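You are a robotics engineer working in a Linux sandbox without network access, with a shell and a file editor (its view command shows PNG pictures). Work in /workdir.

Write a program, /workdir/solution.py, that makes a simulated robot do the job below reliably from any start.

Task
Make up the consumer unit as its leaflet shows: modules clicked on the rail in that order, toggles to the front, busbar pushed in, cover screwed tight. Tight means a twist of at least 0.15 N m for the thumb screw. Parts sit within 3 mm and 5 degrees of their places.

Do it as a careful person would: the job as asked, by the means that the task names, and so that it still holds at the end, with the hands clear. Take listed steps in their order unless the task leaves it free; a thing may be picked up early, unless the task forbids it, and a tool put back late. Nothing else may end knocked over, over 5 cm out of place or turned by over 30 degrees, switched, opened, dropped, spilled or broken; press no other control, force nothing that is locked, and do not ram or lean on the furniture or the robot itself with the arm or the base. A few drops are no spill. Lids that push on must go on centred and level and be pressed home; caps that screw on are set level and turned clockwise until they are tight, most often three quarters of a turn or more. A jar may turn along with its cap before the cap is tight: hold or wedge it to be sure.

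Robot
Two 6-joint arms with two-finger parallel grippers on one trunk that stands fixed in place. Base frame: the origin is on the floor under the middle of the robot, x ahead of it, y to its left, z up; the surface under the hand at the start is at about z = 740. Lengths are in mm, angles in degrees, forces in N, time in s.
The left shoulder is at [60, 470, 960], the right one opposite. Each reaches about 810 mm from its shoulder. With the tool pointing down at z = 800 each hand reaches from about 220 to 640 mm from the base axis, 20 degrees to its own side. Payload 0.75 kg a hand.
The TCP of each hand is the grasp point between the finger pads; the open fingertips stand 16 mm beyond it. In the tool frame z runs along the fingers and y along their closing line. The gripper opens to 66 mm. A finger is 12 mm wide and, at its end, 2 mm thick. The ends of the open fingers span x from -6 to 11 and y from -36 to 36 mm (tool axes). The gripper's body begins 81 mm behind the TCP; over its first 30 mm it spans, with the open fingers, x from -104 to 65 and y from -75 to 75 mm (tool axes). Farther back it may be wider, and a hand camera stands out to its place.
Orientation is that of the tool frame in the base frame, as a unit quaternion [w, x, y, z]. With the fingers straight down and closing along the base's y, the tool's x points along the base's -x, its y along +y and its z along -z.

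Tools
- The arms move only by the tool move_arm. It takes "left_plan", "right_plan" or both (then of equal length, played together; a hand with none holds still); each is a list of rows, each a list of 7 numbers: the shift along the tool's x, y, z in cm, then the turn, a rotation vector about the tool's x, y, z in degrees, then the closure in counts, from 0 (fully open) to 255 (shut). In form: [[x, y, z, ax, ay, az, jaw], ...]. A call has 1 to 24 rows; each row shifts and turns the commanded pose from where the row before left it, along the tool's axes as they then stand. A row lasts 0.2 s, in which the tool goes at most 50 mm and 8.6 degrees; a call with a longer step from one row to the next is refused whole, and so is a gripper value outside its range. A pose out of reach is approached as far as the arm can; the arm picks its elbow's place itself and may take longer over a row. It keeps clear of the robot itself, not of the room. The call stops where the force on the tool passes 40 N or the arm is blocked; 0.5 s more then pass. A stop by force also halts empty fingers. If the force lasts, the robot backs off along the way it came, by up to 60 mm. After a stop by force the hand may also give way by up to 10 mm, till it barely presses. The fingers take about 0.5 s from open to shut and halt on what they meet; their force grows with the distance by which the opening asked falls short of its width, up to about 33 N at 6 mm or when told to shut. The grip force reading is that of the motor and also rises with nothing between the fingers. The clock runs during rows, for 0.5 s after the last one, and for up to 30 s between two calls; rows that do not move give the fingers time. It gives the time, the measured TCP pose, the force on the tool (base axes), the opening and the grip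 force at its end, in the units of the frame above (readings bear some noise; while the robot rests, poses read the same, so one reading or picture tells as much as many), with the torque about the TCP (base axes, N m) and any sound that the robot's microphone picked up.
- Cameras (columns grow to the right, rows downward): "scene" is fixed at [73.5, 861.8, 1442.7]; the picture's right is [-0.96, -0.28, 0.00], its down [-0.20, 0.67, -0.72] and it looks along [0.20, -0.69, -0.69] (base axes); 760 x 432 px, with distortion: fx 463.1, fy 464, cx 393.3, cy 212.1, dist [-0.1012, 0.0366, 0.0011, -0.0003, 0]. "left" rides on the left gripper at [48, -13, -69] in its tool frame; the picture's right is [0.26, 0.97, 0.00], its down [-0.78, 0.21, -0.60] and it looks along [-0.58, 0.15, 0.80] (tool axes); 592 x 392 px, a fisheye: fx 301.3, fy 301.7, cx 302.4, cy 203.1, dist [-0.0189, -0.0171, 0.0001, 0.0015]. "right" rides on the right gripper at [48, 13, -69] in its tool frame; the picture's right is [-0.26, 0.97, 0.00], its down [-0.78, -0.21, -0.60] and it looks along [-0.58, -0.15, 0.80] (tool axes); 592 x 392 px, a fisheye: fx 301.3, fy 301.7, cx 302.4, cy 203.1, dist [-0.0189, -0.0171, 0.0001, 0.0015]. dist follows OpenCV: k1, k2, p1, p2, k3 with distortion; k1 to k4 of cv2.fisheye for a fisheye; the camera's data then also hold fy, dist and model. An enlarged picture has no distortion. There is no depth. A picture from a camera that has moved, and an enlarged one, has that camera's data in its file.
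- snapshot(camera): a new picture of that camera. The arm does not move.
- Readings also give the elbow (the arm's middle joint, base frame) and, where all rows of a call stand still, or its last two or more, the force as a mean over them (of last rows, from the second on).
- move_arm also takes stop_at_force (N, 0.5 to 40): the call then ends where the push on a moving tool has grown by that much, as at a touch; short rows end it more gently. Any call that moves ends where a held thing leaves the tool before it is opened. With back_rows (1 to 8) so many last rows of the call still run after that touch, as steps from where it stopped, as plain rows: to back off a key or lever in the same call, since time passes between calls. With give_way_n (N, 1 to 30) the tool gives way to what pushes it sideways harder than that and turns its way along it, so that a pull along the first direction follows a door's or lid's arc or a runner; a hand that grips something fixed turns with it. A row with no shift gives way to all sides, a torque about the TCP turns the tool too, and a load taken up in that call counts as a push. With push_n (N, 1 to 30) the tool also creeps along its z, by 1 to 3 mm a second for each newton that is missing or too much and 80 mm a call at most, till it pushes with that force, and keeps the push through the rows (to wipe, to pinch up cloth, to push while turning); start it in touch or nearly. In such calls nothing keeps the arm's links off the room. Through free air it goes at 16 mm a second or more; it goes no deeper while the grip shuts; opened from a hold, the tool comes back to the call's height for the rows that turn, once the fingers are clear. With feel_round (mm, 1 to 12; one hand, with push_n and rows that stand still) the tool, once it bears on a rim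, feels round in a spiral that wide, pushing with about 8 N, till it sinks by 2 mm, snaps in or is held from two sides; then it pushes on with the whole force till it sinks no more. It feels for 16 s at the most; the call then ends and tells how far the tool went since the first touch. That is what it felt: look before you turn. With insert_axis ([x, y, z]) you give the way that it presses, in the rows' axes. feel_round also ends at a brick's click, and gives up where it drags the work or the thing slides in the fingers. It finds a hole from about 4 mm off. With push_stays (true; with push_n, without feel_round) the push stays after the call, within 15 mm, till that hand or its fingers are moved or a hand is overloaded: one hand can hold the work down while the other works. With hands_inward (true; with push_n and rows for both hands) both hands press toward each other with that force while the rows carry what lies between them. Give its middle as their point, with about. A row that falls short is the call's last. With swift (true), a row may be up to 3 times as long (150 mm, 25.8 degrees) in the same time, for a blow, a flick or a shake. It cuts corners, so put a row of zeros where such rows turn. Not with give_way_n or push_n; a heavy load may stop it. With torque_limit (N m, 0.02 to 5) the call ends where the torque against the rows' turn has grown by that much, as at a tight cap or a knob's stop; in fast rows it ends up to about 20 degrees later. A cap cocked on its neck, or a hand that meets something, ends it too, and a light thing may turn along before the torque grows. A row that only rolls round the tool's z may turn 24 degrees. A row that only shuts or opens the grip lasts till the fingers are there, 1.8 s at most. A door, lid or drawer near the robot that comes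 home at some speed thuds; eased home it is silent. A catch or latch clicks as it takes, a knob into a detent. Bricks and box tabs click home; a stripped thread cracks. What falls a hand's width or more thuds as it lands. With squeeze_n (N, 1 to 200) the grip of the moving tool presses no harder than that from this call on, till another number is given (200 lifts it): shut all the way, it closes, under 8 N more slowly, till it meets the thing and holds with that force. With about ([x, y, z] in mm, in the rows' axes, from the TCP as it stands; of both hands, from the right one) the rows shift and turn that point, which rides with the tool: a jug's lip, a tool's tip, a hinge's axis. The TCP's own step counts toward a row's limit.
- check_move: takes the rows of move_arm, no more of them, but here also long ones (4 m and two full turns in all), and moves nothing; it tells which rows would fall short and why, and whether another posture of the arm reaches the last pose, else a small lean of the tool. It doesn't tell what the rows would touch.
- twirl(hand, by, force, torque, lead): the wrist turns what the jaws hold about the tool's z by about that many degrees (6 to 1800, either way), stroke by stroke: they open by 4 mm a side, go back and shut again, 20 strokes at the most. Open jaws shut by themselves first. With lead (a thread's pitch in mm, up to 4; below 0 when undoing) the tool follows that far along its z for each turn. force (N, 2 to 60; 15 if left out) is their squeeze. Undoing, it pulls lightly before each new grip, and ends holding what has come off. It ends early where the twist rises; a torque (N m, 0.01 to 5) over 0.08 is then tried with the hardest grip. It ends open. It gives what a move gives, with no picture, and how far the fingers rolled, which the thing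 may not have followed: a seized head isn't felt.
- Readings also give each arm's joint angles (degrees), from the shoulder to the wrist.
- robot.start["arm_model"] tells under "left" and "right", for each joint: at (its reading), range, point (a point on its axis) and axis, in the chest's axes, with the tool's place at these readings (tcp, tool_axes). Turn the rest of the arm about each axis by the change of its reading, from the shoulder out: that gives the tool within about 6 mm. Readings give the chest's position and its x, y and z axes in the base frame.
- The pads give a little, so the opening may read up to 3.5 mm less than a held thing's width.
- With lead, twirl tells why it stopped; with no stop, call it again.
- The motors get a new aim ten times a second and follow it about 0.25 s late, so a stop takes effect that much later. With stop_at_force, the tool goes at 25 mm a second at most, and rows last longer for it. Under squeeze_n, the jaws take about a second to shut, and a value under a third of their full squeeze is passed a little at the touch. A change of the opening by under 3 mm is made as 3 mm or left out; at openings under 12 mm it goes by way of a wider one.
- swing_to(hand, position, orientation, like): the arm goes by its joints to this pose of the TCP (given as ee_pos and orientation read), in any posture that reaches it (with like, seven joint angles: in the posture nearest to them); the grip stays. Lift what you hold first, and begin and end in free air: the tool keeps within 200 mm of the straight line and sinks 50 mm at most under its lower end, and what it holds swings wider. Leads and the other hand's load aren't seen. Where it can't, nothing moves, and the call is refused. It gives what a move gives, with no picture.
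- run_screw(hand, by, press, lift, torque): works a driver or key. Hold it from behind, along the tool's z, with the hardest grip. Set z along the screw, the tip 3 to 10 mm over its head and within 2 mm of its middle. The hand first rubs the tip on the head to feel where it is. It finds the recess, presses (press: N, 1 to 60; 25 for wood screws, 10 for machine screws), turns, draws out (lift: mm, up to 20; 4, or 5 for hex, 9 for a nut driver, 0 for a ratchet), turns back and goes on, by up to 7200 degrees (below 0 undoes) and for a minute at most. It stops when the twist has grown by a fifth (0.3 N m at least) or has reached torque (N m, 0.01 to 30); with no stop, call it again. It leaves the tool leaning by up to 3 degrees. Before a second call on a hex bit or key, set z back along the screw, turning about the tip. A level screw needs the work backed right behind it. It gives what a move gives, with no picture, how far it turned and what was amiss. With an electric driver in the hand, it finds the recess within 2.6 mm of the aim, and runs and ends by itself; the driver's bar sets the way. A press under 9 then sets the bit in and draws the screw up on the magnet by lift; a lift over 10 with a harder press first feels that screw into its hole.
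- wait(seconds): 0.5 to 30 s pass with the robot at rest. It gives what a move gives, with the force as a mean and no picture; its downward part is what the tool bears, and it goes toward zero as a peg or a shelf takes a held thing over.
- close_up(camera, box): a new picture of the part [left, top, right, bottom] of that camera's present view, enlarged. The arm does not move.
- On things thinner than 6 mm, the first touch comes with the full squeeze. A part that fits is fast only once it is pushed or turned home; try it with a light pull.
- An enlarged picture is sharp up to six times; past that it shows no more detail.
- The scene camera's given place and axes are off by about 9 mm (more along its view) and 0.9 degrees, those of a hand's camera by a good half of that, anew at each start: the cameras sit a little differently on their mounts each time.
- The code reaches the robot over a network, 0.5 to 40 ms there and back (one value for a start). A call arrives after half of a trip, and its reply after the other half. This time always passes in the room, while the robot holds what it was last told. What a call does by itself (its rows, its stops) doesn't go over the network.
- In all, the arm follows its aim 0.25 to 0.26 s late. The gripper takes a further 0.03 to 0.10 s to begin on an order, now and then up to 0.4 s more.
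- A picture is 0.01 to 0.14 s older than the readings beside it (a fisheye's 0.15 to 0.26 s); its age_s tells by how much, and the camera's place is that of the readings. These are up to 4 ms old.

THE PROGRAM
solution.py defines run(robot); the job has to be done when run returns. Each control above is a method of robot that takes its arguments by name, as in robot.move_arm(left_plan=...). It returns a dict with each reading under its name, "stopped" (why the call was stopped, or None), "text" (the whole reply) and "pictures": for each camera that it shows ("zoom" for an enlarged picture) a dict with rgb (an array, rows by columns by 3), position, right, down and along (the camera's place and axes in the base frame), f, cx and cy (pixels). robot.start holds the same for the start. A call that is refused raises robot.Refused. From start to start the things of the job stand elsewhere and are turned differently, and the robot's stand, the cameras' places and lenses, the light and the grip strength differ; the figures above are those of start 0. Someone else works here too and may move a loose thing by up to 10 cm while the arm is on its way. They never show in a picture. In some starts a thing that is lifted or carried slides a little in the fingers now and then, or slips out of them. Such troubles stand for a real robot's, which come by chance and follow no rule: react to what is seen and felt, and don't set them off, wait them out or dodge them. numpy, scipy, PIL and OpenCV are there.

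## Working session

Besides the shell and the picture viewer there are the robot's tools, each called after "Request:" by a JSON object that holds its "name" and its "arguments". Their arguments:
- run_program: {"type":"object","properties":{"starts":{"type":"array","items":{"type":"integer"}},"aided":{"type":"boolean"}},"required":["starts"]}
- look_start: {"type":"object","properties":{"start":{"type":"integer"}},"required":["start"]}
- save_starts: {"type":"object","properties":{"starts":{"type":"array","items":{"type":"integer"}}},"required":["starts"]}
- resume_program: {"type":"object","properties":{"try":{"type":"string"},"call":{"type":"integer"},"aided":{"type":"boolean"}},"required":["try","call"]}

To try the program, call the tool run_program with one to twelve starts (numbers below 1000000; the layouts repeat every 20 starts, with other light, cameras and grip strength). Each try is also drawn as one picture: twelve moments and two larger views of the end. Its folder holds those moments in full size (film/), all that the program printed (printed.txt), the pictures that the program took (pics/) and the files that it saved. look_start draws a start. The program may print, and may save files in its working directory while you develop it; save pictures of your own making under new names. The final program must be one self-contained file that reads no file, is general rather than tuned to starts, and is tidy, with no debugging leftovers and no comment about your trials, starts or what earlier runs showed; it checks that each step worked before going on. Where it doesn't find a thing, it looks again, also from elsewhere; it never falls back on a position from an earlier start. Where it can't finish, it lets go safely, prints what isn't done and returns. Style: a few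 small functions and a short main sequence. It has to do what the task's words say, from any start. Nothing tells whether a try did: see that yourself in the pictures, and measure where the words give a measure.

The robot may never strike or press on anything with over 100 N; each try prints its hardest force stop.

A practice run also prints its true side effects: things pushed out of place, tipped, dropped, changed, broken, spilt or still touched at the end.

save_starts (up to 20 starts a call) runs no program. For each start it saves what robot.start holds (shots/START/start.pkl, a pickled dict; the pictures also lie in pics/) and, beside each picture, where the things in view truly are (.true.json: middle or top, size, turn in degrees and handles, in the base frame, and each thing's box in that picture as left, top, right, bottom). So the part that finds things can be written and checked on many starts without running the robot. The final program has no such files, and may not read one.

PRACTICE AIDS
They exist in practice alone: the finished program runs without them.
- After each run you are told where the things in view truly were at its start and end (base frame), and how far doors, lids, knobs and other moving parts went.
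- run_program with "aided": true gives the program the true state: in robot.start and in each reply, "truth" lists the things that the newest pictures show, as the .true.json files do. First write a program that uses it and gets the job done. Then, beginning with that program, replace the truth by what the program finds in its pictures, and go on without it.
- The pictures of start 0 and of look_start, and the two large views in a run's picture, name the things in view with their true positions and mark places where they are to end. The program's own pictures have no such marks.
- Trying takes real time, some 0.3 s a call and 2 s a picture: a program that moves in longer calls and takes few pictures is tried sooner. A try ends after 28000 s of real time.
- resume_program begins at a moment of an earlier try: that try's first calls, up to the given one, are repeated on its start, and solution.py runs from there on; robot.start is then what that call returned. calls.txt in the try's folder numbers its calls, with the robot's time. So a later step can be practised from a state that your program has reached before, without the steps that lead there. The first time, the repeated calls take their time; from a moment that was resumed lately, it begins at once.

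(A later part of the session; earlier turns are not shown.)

```bash
cd /workdir/src; cat head.txt geo.py vis.py parts.py
```

```text
"""Makes up a consumer unit: clicks its modules on the rail, pushes the busbar in and screws the cover on.

Parts are found by fitting their edges in the hand cameras' pictures. The left hand does the fitting;
the right hand brings it the parts that it cannot reach. Lengths are in mm, angles in degrees.
"""
from collections import defaultdict, namedtuple
from functools import lru_cache
from itertools import islice, product

import cv2
import numpy as np
from numpy.linalg import norm
from scipy.optimize import least_squares
from scipy.spatial.transform import Rotation


# ---------------------------------------------------------------- rigid motions

def turn(x=0.0, y=0.0, z=0.0):
    """The 4x4 pose of a rotation vector in degrees."""
    T = np.eye(4)
    T[:3, :3] = cv2.Rodrigues(np.radians([x, y, z]).astype(float))[0]
    return T


def shift(x=0.0, y=0.0, z=0.0):
    T = np.eye(4)
    T[:3, 3] = x, y, z
    return T


def inv(T):
    out = np.eye(4)
    out[:3, :3] = T[:3, :3].T
    out[:3, 3] = -T[:3, :3].T @ T[:3, 3]
    return out


def apply(T, points):
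    """The points as moved by a pose, or by each of a stack of poses."""
    moved = np.asarray(points, float) @ np.swapaxes(T[..., :3, :3], -1, -2)
    return moved + (T[:3, 3] if T.ndim == 2 else T[..., None, :3, 3])


def rotvec(T):
    return np.degrees(Rotation.from_matrix(T[:3, :3]).as_rotvec())


def gap(A, B):
    """Shift (mm) and turn (degrees) that lead from pose A to pose B, in the outer axes."""
    return np.r_[B[:3, 3] - A[:3, 3], rotvec(B @ inv(A))]


def nudge(T, step):
    """The pose that lies at the given gap from T."""
    out = turn(*step[3:]) @ T
    out[:3, 3] = T[:3, 3] + step[:3]
    return out


def yaw_of(T):
    return np.degrees(np.arctan2(T[1, 0], T[0, 0]))


def levelled(T, z):
    return shift(*T[:2, 3], z) @ turn(z=yaw_of(T))


def box_corners(low, high):
    return np.array(list(product(*zip(low, high))), float)


def unit_vector(v):
    return v / np.linalg.norm(v, axis=-1, keepdims=True)


def swing(a, b):
    """The shortest turn that takes one unit vector to another."""
    axis = np.cross(a, b)
    return turn(*np.degrees(axis / (norm(axis) + 1e-12) * np.arctan2(norm(axis), np.dot(a, b))))


def down(place, yaw, tilt=0.0, roll=0.0):
    """The tool pointing down, its camera looking toward yaw; tilt swings the fingers that way."""
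    return shift(*place) @ turn(z=yaw) @ turn(y=180 - tilt) @ turn(x=roll)
from geo import *


# ---------------------------------------------------------------- pictures and edge fits

class View:
    """An enlarged picture, its camera's pose, and the (shape, pose) pairs that may hide things."""

    def __init__(self, pic, pose, blockers=()):
        self.rgb = np.asarray(pic['rgb'])
        self.img = cv2.GaussianBlur(np.log(self.rgb.astype(np.float32) + 25), (0, 0), 0.8)
        self.f, self.centre = pic['f'], np.array([pic['cx'], pic['cy']])
        self.pose, self.blockers = pose, list(blockers)

    def project(self, P):
        P = (P - self.pose[:3, 3]) @ self.pose[:3, :3]
        return P[..., :2] / np.maximum(P[..., 2:], 1e-3) * self.f + self.centre

    def inside(self, uv):
        return ((uv > 3) & (uv < np.array(self.rgb.shape[1::-1]) - 4)).all(-1)

    def sample(self, uv):
        return cv2.remap(self.img, uv.astype(np.float32), None, cv2.INTER_LINEAR, borderMode=cv2.BORDER_REPLICATE)

    def shows(self, P, others=()):
        """Which of the points are in the picture and not hidden."""
        ok = self.inside(self.project(P))
        for shape, T in [*self.blockers, *others]:
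            back = inv(T)
            ok[ok] = ~shape.hides(apply(back, P[ok]), apply(back, self.pose[:3, 3]), 0.6)
        return ok


class Shape:
    """Edge samples and solid boxes of a thing. Loops run anticlockwise as seen; their tone tells
    whether the inside is darker (-1), brighter (+1), either (0), or by which colour it differs.
    Samples on a round face carry its normal and count only where they lie on the outline."""

    def __init__(self):
        self.P, self.D, self.N, self.tone = np.zeros((4, 0, 3))
        self.boxes = np.zeros((0, 2, 3))

    def add(self, P, D, tone, normal=0.0):
        self.P = np.r_[self.P, P]
        self.D = np.r_[self.D, np.broadcast_to(D, P.shape)]
        self.N = np.r_[self.N, np.broadcast_to(normal, P.shape)]
        self.tone = np.r_[self.tone, np.broadcast_to(tone if np.ndim(tone) else np.array([0.5, 0.5, 1]) * tone, P.shape)]

    def path(self, points, tone=0, step=2.5, normal=0.0):
        points = np.array(points, float)
            n = max(1, int(norm(b - a) / step))
            self.add(a + np.outer((np.arange(n) + 1) / (n + 1), b - a), unit_vector(b - a), tone, normal)

    def rect(self, x0, x1, y0, y1, z, tone=0, step=2.5):
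        self.path([(x0, y0, z), (x1, y0, z), (x1, y1, z), (x0, y1, z), (x0, y0, z)], tone, step)

    def ring(self, x, y, z, r, tone=0, n=12):
        a = np.arange(n) * 2 * np.pi / n
        self.add(np.c_[x + r * np.cos(a), y + r * np.sin(a), z + 0 * a], np.c_[-np.sin(a), np.cos(a), 0 * a], tone)

    def solid(self, x0, x1, y0, y1, z0, z1):
        self.boxes = np.r_[self.boxes, [np.sort([[x0, y0, z0], [x1, y1, z1]], axis=0)]]

    def block(self, x0, x1, y0, y1, z0, z1, tone=0, step=2.5):
        """A solid box with its top and upright edges."""
        self.solid(x0, x1, y0, y1, z0, z1)
        self.rect(*sorted([x0, x1]), *sorted([y0, y1]), z1, tone, step)
        for x in x0, x1:
            for y in y0, y1:
                self.path([(x, y, z0), (x, y, z1)], 0, step)

    def cylinder(self, r, z0, z1, step=1.5):
        for a in np.radians(np.arange(0, 360, 15)):
            x, y = r * np.cos(a), r * np.sin(a)
            self.path([(x, y, z0), (x, y, z1)], 0, step, np.array([x, y, 0]) / r)
            if x > 0.01 and y > 0.01:
                self.solid(-0.95 * x, 0.95 * x, -0.95 * y, 0.95 * y, z0, z1)

    def join(self, other, offset):
        """Takes in another shape that has been fixed to this one at an offset."""
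        self.add(other.P + offset, other.D, other.tone, other.N)
        self.boxes = np.r_[self.boxes, other.boxes + offset]
        buried = ((self.P[:, None] > self.boxes[:, 0] + 0.2) & (self.P[:, None] < self.boxes[:, 1] - 0.2)).all(2).any(1)
        self.P, self.D, self.N, self.tone = (a[~buried] for a in (self.P, self.D, self.N, self.tone))

    def solids(self):
        """The same shape without its edges."""
        bare = Shape()
        bare.boxes = self.boxes
        return bare

    def hides(self, P, eye, grow):
        """Which points lie behind one of the boxes, as seen from the eye."""
        ray = (eye - P)[:, None] + 1e-9
        a, b = (self.boxes[:, 0] - grow - P[:, None]) / ray, (self.boxes[:, 1] + grow - P[:, None]) / ray
        near, far = np.minimum(a, b).max(2), np.maximum(a, b).min(2)
        return ((near < far) & (far > 0) & (near < 1)).any(1)

    def seen_from(self, eye):
        """Which samples face the eye."""
        on_outline = np.abs((self.N * unit_vector(eye - self.P)).sum(1)) < 0.14
        return on_outline & ~self.hides(self.P, eye, -0.15)


def visible(view, shape, T, others):
    """Which samples of the shape at T the view shows."""
    ok = shape.seen_from(apply(inv(T), view.pose[:3, 3]))
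    ok[ok] = view.shows(apply(T, shape.P[ok]), others)
    return ok


def edge_marks(view, shape, T, others, reach):
    """For each visible sample: its place on the shape, the edge's normal in the picture, and the
    places along that normal and the strengths of the three best edges within reach pixels."""
    ok = visible(view, shape, T, others)
    uv = view.project(apply(T, shape.P))
    along = view.project(apply(T, shape.P + 0.5 * shape.D)) - uv
    length = norm(along, axis=1)
    ok &= length > 0.25 * np.median(length)
    if not ok.any():
        return np.zeros((0, 3)), np.zeros((0, 2)), np.zeros((0, 3)), np.zeros((0, 3))
    uv, along, tone = uv[ok], along[ok] / length[ok, None], shape.tone[ok, None]
    normal = np.c_[along[:, 1], -along[:, 0]]
    steps = np.arange(-reach - 2, reach + 3)
    line = uv[:, None] + steps[:, None] * normal[:, None]
    profile = sum(view.sample(line + s * along[:, None]) for s in (-2, 0, 2)) / 3
    slope = profile[:, 2:] - profile[:, :-2]
    size = norm(slope, axis=2)
    left, mid, right = size[:, :-2], size[:, 1:-1], size[:, 2:]
    strength = ((mid >= left) & (mid > right)) * mid ** 2 / (mid ** 2 + 0.06 ** 2) * (0.7 + np.minimum(mid, 0.3))
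    strength = strength * np.where((slope[:, 1:-1] * tone).sum(2) < 0, 1 - np.abs(tone).max(2), 1)
    place = steps[2:-2] + 0.5 * (left - right) / np.minimum(left - 2 * mid + right, -1e-6)
    best = np.argsort(-strength / (1 + (steps[2:-2] / (2 * reach)) ** 2), axis=1)[:, :3]
    place = np.take_along_axis(place, best, 1) + (uv * normal).sum(1, keepdims=True)
    return shape.P[ok], normal, place, np.take_along_axis(strength, best, 1)


def edge_rows(view, T, marks, sigma):
    """Soft matches of samples to their edges: miss in pixels, weight, and pixels per gap of T."""
    P, normal, place, strength = marks
    P = apply(T, P)
    now = (view.project(P) * normal).sum(1)
    miss = place - now[:, None]
    w = strength * np.exp(-0.5 * np.minimum((miss / sigma) ** 2, 60))
    total = w.sum(1)
    slope = np.stack([(view.project(P + 0.05 * e) * normal).sum(1) - now for e in np.eye(3)], 1) / 0.05
    return np.c_[(w * miss).sum(1) / (total + 1e-12), total / (total + 0.25),
                 slope, np.radians(np.cross(P - T[:3, 3], slope))]


def leeway(T, spread, frame=None):
    """The gaps of T that go with a spread in mm and degrees along and about a frame's axes, as columns."""
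    frame = shift(*T[:3, 3]) if frame is None else frame
    A = np.kron(np.eye(2), frame[:3, :3])
    A[:3, 3:] = np.radians(np.cross(frame[:3, :3].T, T[:3, 3] - frame[:3, 3])).T
    return A * spread


def fit(sights, T, loose, reaches=(10, 5, 3), others=(), anchor=None):
    """Refines a pose T on the edges in (view, shape) pairs. It is drawn toward the anchor, the
    less the more leeway it has. Gives the pose and the share of edges found."""
    anchor = T if anchor is None else anchor
    stiff = np.linalg.inv(loose @ loose.T)

    def rows(sigma):
        return np.vstack([edge_rows(view, T, m, sigma) for (view, _), m in zip(sights, marks)])

    for reach in reaches:
        marks = [edge_marks(view, shape, T, others, reach) for view, shape in sights]
        if sum(len(m[0]) for m in marks) < 15:
            return T, 0.0
        for sigma in np.geomspace(0.6 * reach, max(0.7, 0.2 * reach), 4):
            r = rows(sigma)
            weighed = r[:, 2:].T * r[:, 1] / (1.5 * sigma) ** 2 * min(1, 400 / reach / len(r))
            T = nudge(T, np.linalg.solve(weighed @ r[:, 2:] + stiff, weighed @ r[:, 0] + stiff @ gap(T, anchor)))
    return T, rows(0.9)[:, 1].mean() / 0.8 - 0.004 * gap(T, anchor) @ stiff @ gap(T, anchor)


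def best_fit(view, shape, T, spread, frame=None, tries=12, others=()):
    """The best of several fits that start round T; a clearly good one ends the search. A fit
    gains nothing by hiding the shape."""
    loose, best, expected = leeway(T, spread, frame), (T, 0.0), visible(view, shape, T, others).sum()
    for i, step in enumerate(np.random.default_rng(0).normal(size=(tries, 6)) @ loose.T):
        found, score = fit([(view, shape)], nudge(T, 0.8 * step * (i > 0)), loose, (20, 10, 5, 3), others, T)
        score *= min(1, visible(view, shape, found, others).sum() / (0.8 * expected + 1))
        best = max(best, (found, score), key=lambda r: r[1])
        if best[1] > 0.88:
            break
    return best
from vis import *


# ---------------------------------------------------------------- the kit's parts
# Each has its origin under its middle, x along the rail to the right, y to the back, z up.

RAIL_Y, RAIL_TOP, WALL_TOP, RIB_TOP, POST_TOP = 15.0, 20.0, 21.8, 30.0, 60.0
POST_X, POST_Y = 85.0, -72.0
FOOT, SHOULDER, NOSE_TOP, NOSE = 5.5, 43.6, 63.3, 22.4
PITCH, SEAT_Z, TABLE, BOARD_HEIGHT, STAND_X = 18.0, 14.0, 740.0, 9.0, 172.0
COVER_TOP, HANDLE_X, HANDLE_Y, HANDLE_TOP = 41.3, 117.2, 3.0, 57.4


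def unit_shape():
    s = Shape()
    s.rect(-125, 125, -95, 95, WALL_TOP, 0.7, 5)
    s.rect(-121.3, 121.3, -91.3, 91.3, WALL_TOP, -0.7, 5)
    s.solid(-125, 125, -95, 95, 0, 4)
    s.solid(-105, 105, RAIL_Y - 17.3, RAIL_Y + 17.3, RAIL_TOP - 2, RAIL_TOP)
    for a in -1, 1:
        s.solid(a * 125, a * 121.3, -95, 95, 0, WALL_TOP)
        s.solid(-125, 125, a * 95, a * 91.3, 0, WALL_TOP)
        s.solid(a * POST_X - 5, a * POST_X + 5, POST_Y - 5, POST_Y + 5, 0, POST_TOP)
        s.ring(a * POST_X, POST_Y, POST_TOP, 6.9, 0.7)
        s.ring(a * POST_X, POST_Y, POST_TOP, 2.6, -1)
        s.block(a * 100.1, a * 103.9, RAIL_Y - 22.3, RAIL_Y + 22.3, RAIL_TOP, 32.9)
        s.path([(-100, RAIL_Y + a * 17.3, RAIL_TOP), (100, RAIL_Y + a * 17.3, RAIL_TOP)], 0, 4)
        s.solid(a * 15, a * 95, 71, 81, 0, 20)
    for x in range(-90, 91, 20):
        s.rect(x - 6, x + 6, RAIL_Y - 2.5, RAIL_Y + 2.5, RAIL_TOP, -1, 2)
    for x in -35, 50:
        s.block(x - 3.5, x + 3.5, -75.8, -27.4, 4, RIB_TOP, 0.5, 4)
    return s


@lru_cache
def module_shape(poles, plain=False):
    s, w = Shape(), poles * PITCH / 2 - 0.3
    s.block(-w, w, -41, 41, FOOT, SHOULDER)
    s.block(-w, w, -NOSE, NOSE, SHOULDER, NOSE_TOP)
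    for a in -1, 1:
        s.solid(-w, w, a * 18.2, a * 41, 0, FOOT)
        s.path([(-w, a * 41, 0), (w, a * 41, 0)])
        for x in -w, w:
            s.path([(x, a * 41, FOOT), (x, a * 41, 0), (x, a * 18.2, 0), (x, a * 18.2, FOOT), (x, 0, FOOT)])
    if not plain:
        for x, y in product(PITCH * (np.arange(poles) - (poles - 1) / 2), (-32.2, 32.2)):
            s.ring(x, y, SHOULDER + 0.1, 4.1, -1)
        s.rect(1 - w, w - 1, -20.4, 8.4, NOSE_TOP, -1, 2)
        s.block(2.4 - w, w - 2.4, -15.2, -7.6, NOSE_TOP, 72, 0, 2)
    return s


def busbar_shape():
    s = Shape()
    s.solid(-65, 65, -6.9, 6.9, 0, 13.6)
    s.rect(-64.6, 64.6, -6.6, 6.6, 14, 0, 2)
    s.rect(-65, 65, -6.9, 6.9, 0.3, 0, 4)
    for x in PITCH * np.arange(-3, 4):
        s.path([(x + 2, 7, 7.3), (x + 2, 16.7, 7.3), (x - 2, 16.7, 7.3), (x - 2, 7, 7.3)], 0, 1.2)
    return s


def cover_shape():
    s = Shape()
    s.rect(-125, 125, -95, 95, COVER_TOP, 0.5, 5)
    s.rect(-125, 125, -95, 95, 0, 0, 8)
    s.rect(-100.7, 100.7, -9.2, 39.1, COVER_TOP, 0, 5)
    s.rect(-54.7, 54.7, -66.7, -53.3, COVER_TOP, -1, 3)
    s.solid(-125, 125, -95, -9.2, 0, COVER_TOP)
    s.solid(-125, 125, 39.1, 95, 0, COVER_TOP)
    for a in -1, 1:
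        s.solid(a * 100.7, a * 125, -95, 95, 0, COVER_TOP)
        s.ring(a * POST_X, POST_Y, COVER_TOP, 3.75, -1)
        s.block(a * (HANDLE_X - 5), a * (HANDLE_X + 5), HANDLE_Y - 21, HANDLE_Y + 21, COVER_TOP, HANDLE_TOP, -0.5)
    return s


@lru_cache
def screw_shape():
    s = Shape()
    for r, z0, z1 in (2, 0, 12), (6.5, 12, 16), (11.45, 16, 27):
        s.cylinder(r, z0, z1)
    for r, z in (6.5, 12), (11.35, 16), (11.35, 26.9), (10.4, 28):
        s.ring(0, 0, z, r, 0, int(3 * r))
    return s


def finger_shape(width):
    """Both fingers in the tool's frame."""
    s = Shape()
    for a in -1, 1:
        def at(x, y, z):
            return x, a * (width / 2 + y), z
        s.path([at(16.2, 4.7, -30), at(7.35, 0, 16.4)], 0, 2.3)
        s.path([at(7.35, 0, 16.4), at(-2.35, -0.15, 16.1)], 0, 0.9)
        s.path([at(-2.35, -0.15, 16.1), at(-18.85, 4.33, -30)], 0, 2.3)
        s.path([at(7.35, 1.5, 16.4), at(16.5, 21.9, -30)], 0, 2.3)
        s.path([at(1.1, 1.7, -1.5), at(6.6, 4.7, -30)], 0, 2.8)
    return s


def finger_blocker(width):
    s = Shape()
    for a in -1, 1:
        for up in range(6, 79, 6):
            s.solid(-3 - 0.36 * up, 8 + 0.2 * up, a * width / 2, a * (width / 2 + 2 + 0.45 * up), 16.5 - up, 22.5 - up)
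    return s


@lru_cache
def hand_points(width):
    """Points on the fingers, and in their rail, the camera, its bracket and the wrist, in the tool's frame."""
    up = np.array([0, 5, 12, 25, 40, 60])
    fingers = [np.c_[x, a * (width / 2 + y), 16.4 - up]
               for a in (-1, 1) for x in (-2.5 - 0.36 * up, 7.5 + 0.2 * up) for y in (0 * up, 2 + 0.45 * up)]
    body = [product((-25, 0, 25), np.linspace(-78, 78, 7), (-81, -103)), product((44, 67), (-27, 0, 27), (-68, -100)),
            product((-52, -78, -104), (-26, 0, 26), [-104]), product([-118], (-26, 0, 26), (-120, -145)),
            product((-38, 0, 38), (-36, 36), range(-110, -241, -26))]
    return np.vstack([*fingers, *map(list, body)])


def board_shape():
    """The kit's board, with its top at z = 0, its two racks and its block for the screws."""
    s = Shape()
    s.rect(-420, 420, -150, 150, 0, 0, 8)
    s.solid(-420, 420, -150, 150, -BOARD_HEIGHT, 0)
    s.solid(163, 412, 40, 110, 0, 14)
    s.solid(163, 367, -95, -25, 0, 14)
    s.block(60, 143, 100, 130, 0, 14)
    return s


Grasp = namedtuple('Grasp', 'pose span opening cost final')


def grasps(tip, along, lean, span, opening, cost=0.0, final=False):
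    """The two grasps, one for each side of the camera, that have the fingertips at tip and the
    fingers' flats along a bearing, with the hand leaning that way."""
    return [Grasp(shift(*tip) @ turn(z=along) @ turn(y=lean) @ down((0, 0, 0), yaw) @ shift(-2.5, 0, -16.4),
                  span, opening, cost, final) for yaw in (180, 0)]


class Thing:
    """A part with the ways to grip it, its last known pose, and the poses in which it is found: its
    rests on the board and, besides these, its stands. Its twins are the motions that change nothing,
    its echoes those that change little."""

    def __init__(self, name, shape, grasps=(), rests=(np.eye(4),), stands=(), twins=(np.eye(4),), echoes=()):
        self.name, self.shape, self.grasps, self.pose, self.lost = name, shape, grasps, None, True
        self.rests, self.stands, self.twins, self.echoes = rests, stands, np.array(twins), echoes
        self.corners = box_corners(shape.P.min(0), shape.P.max(0))
        self.middle = self.corners.mean(0)
        self.size = norm(self.corners[-1] - self.middle)
        self.uses = defaultdict(int)            # by hand and grasp

    def tumbles(self):
        """Poses in which it may lie after a fall, leaning or lying on something else."""
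        slopes, lifts = (range(0, 106, 15), (-4, 10)) if self.size < 62 else ((0, 12), (0, 12, 24, 36))
        turns = [turn(slope * np.cos(a), slope * np.sin(a)) for slope in slopes
                 for a in np.linspace(0, 2 * np.pi, int(24 * np.sin(np.radians(slope))) or 1, endpoint=False)]
        return [shift(z=lift - apply(T, self.shape.P)[:, 2].min()) @ T for T in turns for lift in lifts]


def module(name):
    poles = 2 if name in ('red', 'black') else 1
    w, ways = poles * PITCH / 2 - 0.3, []
    ways += grasps((3.5, 0, 49), 0, 0, 2 * NOSE, 62, 0, True)[:1] + grasps((0, 0, 48), 0, 0, 2 * NOSE, 62)[1:]
    for lean, z, cost in (22, 49, 1), (42, 50.5, 1.5), (55, 51, 2), (68, 52, 2), (90, 57.5, 5), (112, 59.5, 8):
        for side in -1, 1:
            x = side * (max(w - 12, -2) if lean > 80 else -2)
            ways += grasps((x, 0, z), 0, side * lean, 2 * NOSE, 62, cost)
    for lean in 0, -22, 22, -45, 45:
        ways += grasps((0, 0, 40), 90, lean, 2 * w, 2 * w + 15, 3 + abs(lean) / 20)
    rests = [np.eye(4), shift(z=w) @ turn(y=90), shift(z=w) @ turn(y=-90)]
    return Thing(name, module_shape(poles, name == 'blank'), ways, rests)


def busbar():
    ways = [g for lean, x, opening in product((0, -20, 20, -38, 38), (-9, 9), (42, 19))
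            for g in grasps((x, 0, 6), 0, lean, 13.5, opening, abs(lean) / 5 + 3 * (opening < 40), abs(lean) < 30)]
    return Thing('busbar', busbar_shape(), ways, echoes=[shift(-PITCH), shift(PITCH)])


def cover():
    ways = [g for side in (-1, 1) for z, opening, cost in ((2.5, 30, 0), (5, 17, 3))
            for g in grasps((side * HANDLE_X, HANDLE_Y, COVER_TOP + z), side * 90, 0, 11.5, opening, cost, True)]
    return Thing('cover', cover_shape(), ways)


def screw():
    ways = [g for lean, x, z in [(0, 0, 18), (15, -1, 18), (30, -1.5, 18.5), (45, -2, 19.5), (60, -3, 20.5), (90, -4, 22),
                                 (120, -3, 23.5), (135, -2, 24.5), (150, -1.5, 25), (180, 0, 25)]
            for g in grasps((x, 0, z), 0, lean, 22.6, 36, min(lean, 90) / 15, lean < 65)]
    ways = [g._replace(final=g.final and g.pose[2, 0] > -0.3) for g in ways]        # else the camera would not see the post
    ways += [g._replace(pose=turn(z=90) @ shift(z=22) @ turn(x=90) @ g.pose) for g in grasps((0, 0, 7), 0, 0, 13.5, 26, 9)]
    rests = [shift(z=11.5) @ turn(y=-90), shift(z=28) @ turn(y=180)]
    return Thing('screw', screw_shape(), ways, rests, [shift(z=2)], [turn(z=a) for a in range(0, 360, 15)])
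```

```bash
cd /workdir/src; cat arm.py calib.py
```

```text
from parts import *


# ---------------------------------------------------------------- the arms

class Trouble(Exception):
    """A step that did not work."""


class Chain:
    """The six turning joints of an arm, from the robot's arm model."""
    JOINTS = [0, 1, 3, 4, 5, 6]
    LOW, HIGH = np.array([[-120, -60, 22, -120, 8, -171], [120, 66, 170, 120, 122, 171]])
    CRANK = 11.24           # degrees by which the upper arm is cranked at the elbow

    def __init__(self, start, hand):
        model = start['arm_model'][hand]
        chest = shift(*start['chest position'])
        chest[:3, :3] = np.transpose(start['chest axes'])
        self.home = np.array(model['at'])[self.JOINTS]
        self.points = apply(chest, np.array(model['point'])[self.JOINTS])
        self.axes = unit_vector(np.array(model['axis'])[self.JOINTS] @ chest[:3, :3].T)
        tool = shift(*model['tcp'])
        tool[:3, :3] = Rotation.from_matrix(np.transpose(model['tool_axes'])).as_matrix()
        self.tool = chest @ tool

    def forward(self, q):
        """The tool's pose, and its gap per degree of each joint."""
        T, points, axes = np.eye(4), [], []
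        for point, axis, angle in zip(self.points, self.axes, q - self.home):
            points.append(apply(T, point))
            axes.append(T[:3, :3] @ axis)
            step = turn(*(axis * angle))
            step[:3, 3] = point - step[:3, :3] @ point
            T = T @ step
        T = T @ self.tool
        return T, np.c_[np.radians(np.cross(axes, T[:3, 3] - np.array(points))), axes].T

    def solve(self, T, q):
        """Joint angles near q that put the tool at T, or None."""
        q, scale = np.array(q, float), np.array([1, 1, 1, 3, 3, 3])
        for _ in range(25):
            at, J = self.forward(q)
            miss, J = gap(at, T) * scale, J * scale[:, None]
            if norm(miss) < 0.01:
                return q
            step = np.linalg.solve(J.T @ J + 1e-3 * np.eye(6), J.T @ miss)
            q += step * min(1, 35 / np.abs(step).max())
        return None

    def postures(self, T):
        """The elbow-up joint angles for a stack of tool poses; NaN where there are none in range."""
        shoulder, elbow, wrist = self.points[[1, 2, 4]]
        upper, fore = norm(elbow - shoulder), norm(wrist - elbow)
        w = T[..., :3, 3] - norm(self.tool[:3, 3] - wrist) * T[..., :3, 2] - shoulder
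        bearing = np.arctan2(w[..., 1], w[..., 0])
        bend = np.arccos(np.clip(((w ** 2).sum(-1) - upper ** 2 - fore ** 2) / (2 * upper * fore), -1, 1))
        lean = np.arccos(w[..., 2] / norm(w, axis=-1)) - np.arctan2(fore * np.sin(bend), upper + fore * np.cos(bend))
        M = Rotation.from_euler('yz', np.c_[np.ravel(lean + bend), np.ravel(bearing)]).inv().as_matrix()
        M = M.reshape(*bend.shape, 3, 3) @ T[..., :3, :3]
        hand = self.axes[0, 2]
        q = np.degrees(np.stack([hand * bearing, lean, bend, hand * np.arctan2(M[..., 1, 2], M[..., 0, 2]),
                                 np.arccos(M[..., 2, 2].clip(-1, 1)), hand * np.arctan2(M[..., 2, 1], -M[..., 2, 0])], -1))
        q += [0, -self.CRANK, self.CRANK, 0, 0, 0]
        return np.where(((q > self.LOW) & (q < self.HIGH)).all(-1, keepdims=True), q, np.nan)


class Arm:
    """One arm with its hand and camera. Poses are true ones, as far as calibration tells."""
    PLAY = np.array([0.05, 0.08, 0.1, 0.05, 0.06, 0.05])      # degrees by which a link trails its motor
    STIFFNESS = np.array([2.5, 3.2, 8.8, 1.0, 2.4, 0.2])      # N m per degree

    def __init__(self, robot, hand):
        self.robot, self.hand = robot, hand
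        self.chain = Chain(robot.start, hand)
        self.q, self.lead, self.side = self.chain.home.copy(), np.zeros(6), np.zeros(6)
        self.offset, self.flange = np.zeros(6), np.eye(4)
        self.read_mount = inv(self.chain.tool) @ camera_pose(robot.start['pictures'][hand])
        self.mount = self.read_mount
        self.jaw, self.reply, self.sounds = 0, robot.start, ''
        self.load, self.grasp = None, None       # the thing held, and its pose in the tool's frame
        self.span, self.opening = 0, 66          # its width, and an opening that lets go of it

    def reading(self, name):
        return self.reply[f'{self.hand}_{name}']

    @property
    def width(self):
        return self.reading('grip_width')

    @property
    def clicked(self):
        """Whether more latches have been heard to take than to let go."""
        return self.sounds.count('snap') > self.sounds.count('pop')

    @property
    def pose(self):
        return self.pose_at(self.q - self.PLAY * self.side)

    def pose_at(self, q):
        return self.chain.forward(q + self.offset)[0] @ self.flange

    def postures(self, T):
        return self.chain.postures(T @ inv(self.flange)) - self.offset

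    def joints_for(self, T, near=None):
        q = self.postures(T) if near is None else near
        q = None if np.isnan(q[0]) else self.chain.solve(T @ inv(self.flange), q + self.offset)
        return None if q is None else q - self.offset

    def call(self, tool, **arguments):
        """Runs one of the robot's tools and notes where the joints have got to."""
        self.reply = getattr(self.robot, tool)(**arguments)
        self.sounds += self.reply.get('heard') or ''
        T, (w, *v) = shift(*self.reading('ee_pos')), self.reading('orientation')
        T[:3, :3] = Rotation.from_quat([*v, w]).as_matrix()
        before, self.q = self.q, self.chain.solve(T, np.array(self.reading('joint angles'))[Chain.JOINTS])
        self.side = np.clip(self.side + (self.q - before) / self.PLAY, -1, 1)
        self.lead = self.lead - (self.q - before)

    def command(self, joints):
        """Commands a run of joint angles as rows of move_arm."""
        rows, at = [], self.chain.forward(self.q + self.lead)[0]
        for q in joints:
            goal = self.chain.forward(q)[0]
            step = gap(at, goal)
            for left in range(int(max(norm(step[:3]) / 48, norm(step[3:]) / 8.3)) + 1, 0, -1):
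                then = nudge(at, gap(at, goal) / left)
                rows.append([*map(float, (inv(at) @ then)[:3, 3] / 10), *map(float, rotvec(inv(at) @ then)), self.jaw])
                at = then
        self.lead = joints[-1] - self.q
        for first in range(0, len(rows), 24):
            self.call('move_arm', **{self.hand + '_plan': rows[first:first + 24]})
            if self.reply['stopped']:
                self.lead = np.zeros(6)
                raise Trouble(f'the {self.hand} arm was stopped: {self.reply["stopped"]}')

    def band(self, q):
        """The least and the most by which a command can lead a joint that friction still holds."""
        reach = norm(self.chain.forward(q)[0][:2, 3] - self.chain.points[0, :2])
        friction = np.array([0.06, 0.25 + 0.0017 * reach, 0.22, 0.06, 0.06, 0.06])
        sag = np.array([0, 0.6 - 0.003 * reach, 0, 0, 0, 0])
        return sag - friction, sag + friction

    def strain(self, q, force):
        """The degrees by which each command has to lead for the tool to press with the force."""
        return np.asarray(force) @ self.chain.forward(q)[1][:3] / np.radians(1000) / self.STIFFNESS

    def press(self, T, force):
        """Presses with a force on what holds the tool at or near T."""
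        q = self.joints_for(T, self.q)
        aim, (low, high) = q + self.strain(q, force), self.band(q)
        self.command(np.linspace(self.q + self.lead, aim + np.where(aim > self.q, high, low), 4)[[1, 2, 3, 3]])

    def let_up(self):
        """Stops bearing on what the tool touches."""
        self.command([self.q + np.mean(self.band(self.q), 0)] * 2)

    def follow(self, joints, force=None):
        """Takes the links through a run of joint angles, leading each joint by its friction and by the force
        with which the tool is to bear on something. Through free air, it learns from what the joints fall short."""
        at, aim, way, commands, before = self.q - self.PLAY * self.side, self.q + self.lead, np.zeros(6), [], self.q
        strain = 0 if force is None else self.strain(joints[-1], force)
        for q in *joints, joints[-1]:
            low, high = self.band(q) + q + strain + np.outer([-1, 1], self.PLAY)
            step = np.sign(q - at) * (np.abs(q - at) > 0.04)
            aim = np.select([step > 0, step < 0], [high, low], np.clip(aim, low, high))
            at, way = np.where(step, q, at), np.where(step, step, way)
            commands.append(aim)
        self.command(commands)
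        if force is None:
            low, high = self.band(self.q)
            moved = (way != 0) & (np.abs(self.q - before) > 0.04)
            self.lead = np.clip(self.lead + 0.55 * moved * (np.where(way > 0, high, low) - self.lead), low, high)

    def raised(self, T, floor):
        """T, lifted if need be so that the hand and its load are above the floor, and drawn in if that is out of reach."""
        points = hand_points(66) if self.load is None else np.r_[hand_points(66), apply(self.grasp, self.load.corners)]
        inward = unit_vector((self.chain.points[0] - T[:3, 3])[:2])
        poses = np.array([shift(*inward * d, max(0, floor - apply(T, points)[:, 2].min())) @ T for d in range(0, 40, 4)])
        return poses[np.isfinite(self.postures(poses)[:, 0]).argmax()]

    def withdrawn(self, T, floor):
        """T, drawn up along the fingers' flats till the hand is above the floor."""
        return drawn_up(T, (self.raised(T, floor) - T)[2, 3])

    def route(self, poses, step, floor):
        """Joint angles along straight lines through the poses, eased at both ends of each and slowed where the arm is stretched.
        All but the first and the last line keep above the floor. A load turns about its middle, clear of the robot's stand."""
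        q, at, joints = self.q, self.pose, []
        for i, T in enumerate(poses):
            if i < len(poses) - 1 and norm(gap(at, T)) < 0.5:
                continue
            goal = self.joints_for(T)
            if goal is None:
                raise Trouble(f'a place is out of the {self.hand} arm\'s reach')
            start, turns = q, np.abs(goal - q).max() * (norm(gap(at, T)[3:]) > 8)
            n = int(max(norm(T[:3, 3] - at[:3, 3]) / step, turns / 6.5)) + 1
            n += min(n - 1, 2)
            pace = np.cumsum(np.minimum(np.minimum(np.arange(1, n + 1), np.arange(n, 0, -1)), 3.0))
            for share in pace / pace[-1]:
                then = nudge(at, gap(at, T) * share)
                if turns:
                    then[:3, :3] = self.pose_at(start + (goal - start) * share)[:3, :3]
                if turns and self.load:
                    hub = apply(self.grasp, self.load.middle)
                    then[:3, 3] += apply(at, hub) * (1 - share) + apply(T, hub) * share - apply(then, hub)
                    then[0, 3] += np.clip(STAND_X + 15 - apply(then @ self.grasp, self.load.corners)[:, 0].min(), 0, 250 * share * (1 - share))
                before, q = q, self.joints_for(self.raised(then, floor) if 0 < i < len(poses) - 1 else then, q)
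                if q is None:
                    raise Trouble(f'the way is out of the {self.hand} arm\'s reach')
                joints += list(np.linspace(before, q, int(10 * abs(q[2] / before[2] - 1)) + 2)[1:])
            at = T
        return joints

    def go(self, *poses, step=35, floor=0, force=None):
        self.follow(self.route(poses, step, floor), force)

    def travel(self, T, floor):
        """Goes up, across above the floor, and down to T."""
        self.go(self.raised(self.pose, floor), self.raised(T, floor), T, floor=floor)

    def settle(self, T, within=0.6, tries=4):
        """Corrects the pose till the tool is that near to T."""
        for _ in range(tries):
            if norm(gap(self.pose, T) * [1, 1, 0.5, 1, 1, 0.7]) < within:
                break
            self.go(T)

    def grip(self, width, at_once=True):
        """Sets the opening, now or with the next move; 0 shuts the fingers on what is between them."""
        self.jaw = int(np.interp(width, [0, 21.9, 42.9, 65.9], [255, 170, 90, 0]))
        if at_once:
            self.command([self.q + self.lead] * 3)

    def roll(self, degrees, **options):
        """Turns the last joint alone, clockwise as seen along the fingers. Gives the twist at the end."""
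        n = int(abs(degrees) / 24) + 1
        rows = [[0, 0, 0, 0, 0, float(degrees) / n, self.jaw]] * n + [[0, 0, 0, 0, 0, 0, self.jaw]] * 2
        self.lead[5] += degrees * (self.chain.axes[5] @ self.chain.tool[:3, 2])
        self.call('move_arm', **{self.hand + '_plan': rows}, **options)
        if self.reply['stopped']:
            self.lead = np.zeros(6)
        return -self.pose[:3, 2] @ self.reading('ft_torque')

    def picture(self, box):
        reply = self.robot.close_up(camera=self.hand, box=box)
        self.sounds += reply.get('heard') or ''
        pic = reply['pictures']['zoom']
        self.q = self.chain.solve(camera_pose(pic) @ inv(self.read_mount), self.q)
        return View(pic, self.pose @ self.mount, [(finger_blocker(self.width), self.pose)])

    def look(self, points, margin=15):
        """A picture of the part of the camera's view that holds the points."""
        P = apply(inv(self.pose @ self.mount), points)
        r = np.hypot(P[:, :1], P[:, 1:2]) + 1e-6
        uv = np.clip(P[:, :2] / r * np.arctan2(r, P[:, 2:]) * 300 + [302, 203], [70, 0], [530, 392])
        low, high = uv.min(0) - margin, uv.max(0) + margin
        half = np.maximum(high - low, 0.8 * (high - low).max().clip(220)) / 2
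        middle = np.clip((low + high) / 2, half, [592, 392] - half)
        return self.picture([int(v) for v in np.clip([*(middle - half), *(middle + half)], 0, [592, 392] * 2)])


def drawn_up(T, height):
    """The tool's pose after a rise that keeps the fingers' flats in their planes."""
    way = [0, 0, 1] - T[2, 1] * T[:3, 1]
    return shift(*way / max(way[2], 0.3) * height) @ T


def camera_pose(pic):
    T = shift(*pic['position'])
    T[:3, :3] = Rotation.from_matrix(np.c_[pic['right'], pic['down'], pic['along']]).as_matrix()
    return T
from arm import *


# ---------------------------------------------------------------- calibration

def measure_fingers(arm):
    """Finds where the camera truly sits on the hand, from the fingers' edges."""
    sights = []
    for width in 25, 66:
        arm.grip(width)
        view = arm.picture([150, 90, 450, 390])
        view.pose, view.blockers = arm.read_mount, []
        sights.append((view, finger_shape(arm.width)))
    spread = 7, 5, 8, 0.4, 0.4, 0.4
    T, score = fit(sights, best_fit(*sights[0], np.eye(4), spread, tries=200)[0], np.diag(spread), anchor=np.eye(4))
    arm.mount = inv(T) @ arm.read_mount
    return score


def outlooks(arm, target, height, rng):
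    """Random tool poses, with their joint angles, that see the target from about that height, clear of the fingers."""
    ray = arm.mount[:3, :3] @ unit_vector(np.array([0, -0.33, 1]))
    for far in np.linspace(0, 1, 1500):
        eye = target + rng.uniform(-1, 1, 3) * [110 + 100 * far, 90 + 600 * far, 35 + 50 * far] + [0, 0, height + 50 * far]
        T = down((0, 0, 0), rng.uniform(-110, 110))
        T = swing(T[:3, :3] @ ray, unit_vector(target - eye)) @ T
        T[:3, 3] = eye - apply(T, arm.mount[:3, 3])
        near = norm(T[:3, 3] - 200 * T[:3, 2] - arm.chain.points[1]) < 575
        q = arm.postures(T) if near and T[2, 2] < 0.6 * far - 0.8 and 240 < T[0, 3] < 480 else np.zeros(6)
        if q[2] > 35 and q[4] > 25 and abs(q[3]) < 70 and abs(q[5]) < 110:
            yield T, q


def varied_outlooks(arm, target, rng):
    """Five outlooks with postures as unlike as can be, in an order of short ways."""
    found = list(islice(outlooks(arm, target, 290, rng), 30))
    chosen = found[:1]
    while len(chosen) < min(5, len(found)):
        chosen.append(max(found, key=lambda a: min(norm((a[1] - b[1]) * [1, 1, 1, 1, 1, 0.6]) for b in chosen)))
    return [T for T, q in sorted(chosen, key=lambda a: a[1][5] * np.sign(-arm.q[5]))]


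def overview(arm, target, rng):
    """Goes to a handy outlook and takes a wide picture of the target; gives a list that is empty where there is none."""
    found = list(islice(outlooks(arm, target, 360, rng), 12))
    if found:
        arm.go(min(found, key=lambda a: norm(a[1] - arm.q) + 0.5 * norm((a[0] @ arm.mount)[:2, 3] - target[:2]))[0])
    return [arm.picture([130, 0, 470, 260]) for _ in found[:1]]


def solve_offsets(arm, seen, T, known):
    """Sets the joint offsets so that the sightings (joints, pose in the tool) agree on one level
    pose near T, which may shift unless it is known. Gives that pose and the worst miss."""
    spread = np.r_[1.5, 1, 1, 2.5, 2.5, 4, [0.7] * 3, [0.25] * 3, np.array([50, 50, 8, 10]) * (0.01 if known else 1)]

    def misses(x):
        arm.offset, arm.flange = x[:6], nudge(np.eye(4), x[6:12])
        level = nudge(T, np.r_[x[12:15], 0, 0, x[15]])
        return level, np.array([gap(level, arm.pose_at(q) @ S) for q, S in seen]) / [0.7, 0.7, 0.7, 0.2, 0.2, 0.2]

    x = least_squares(lambda x: np.r_[misses(x)[1].ravel(), x / spread], np.zeros(16)).x
    level, miss = misses(x)
    return level, np.abs(miss).max()
```

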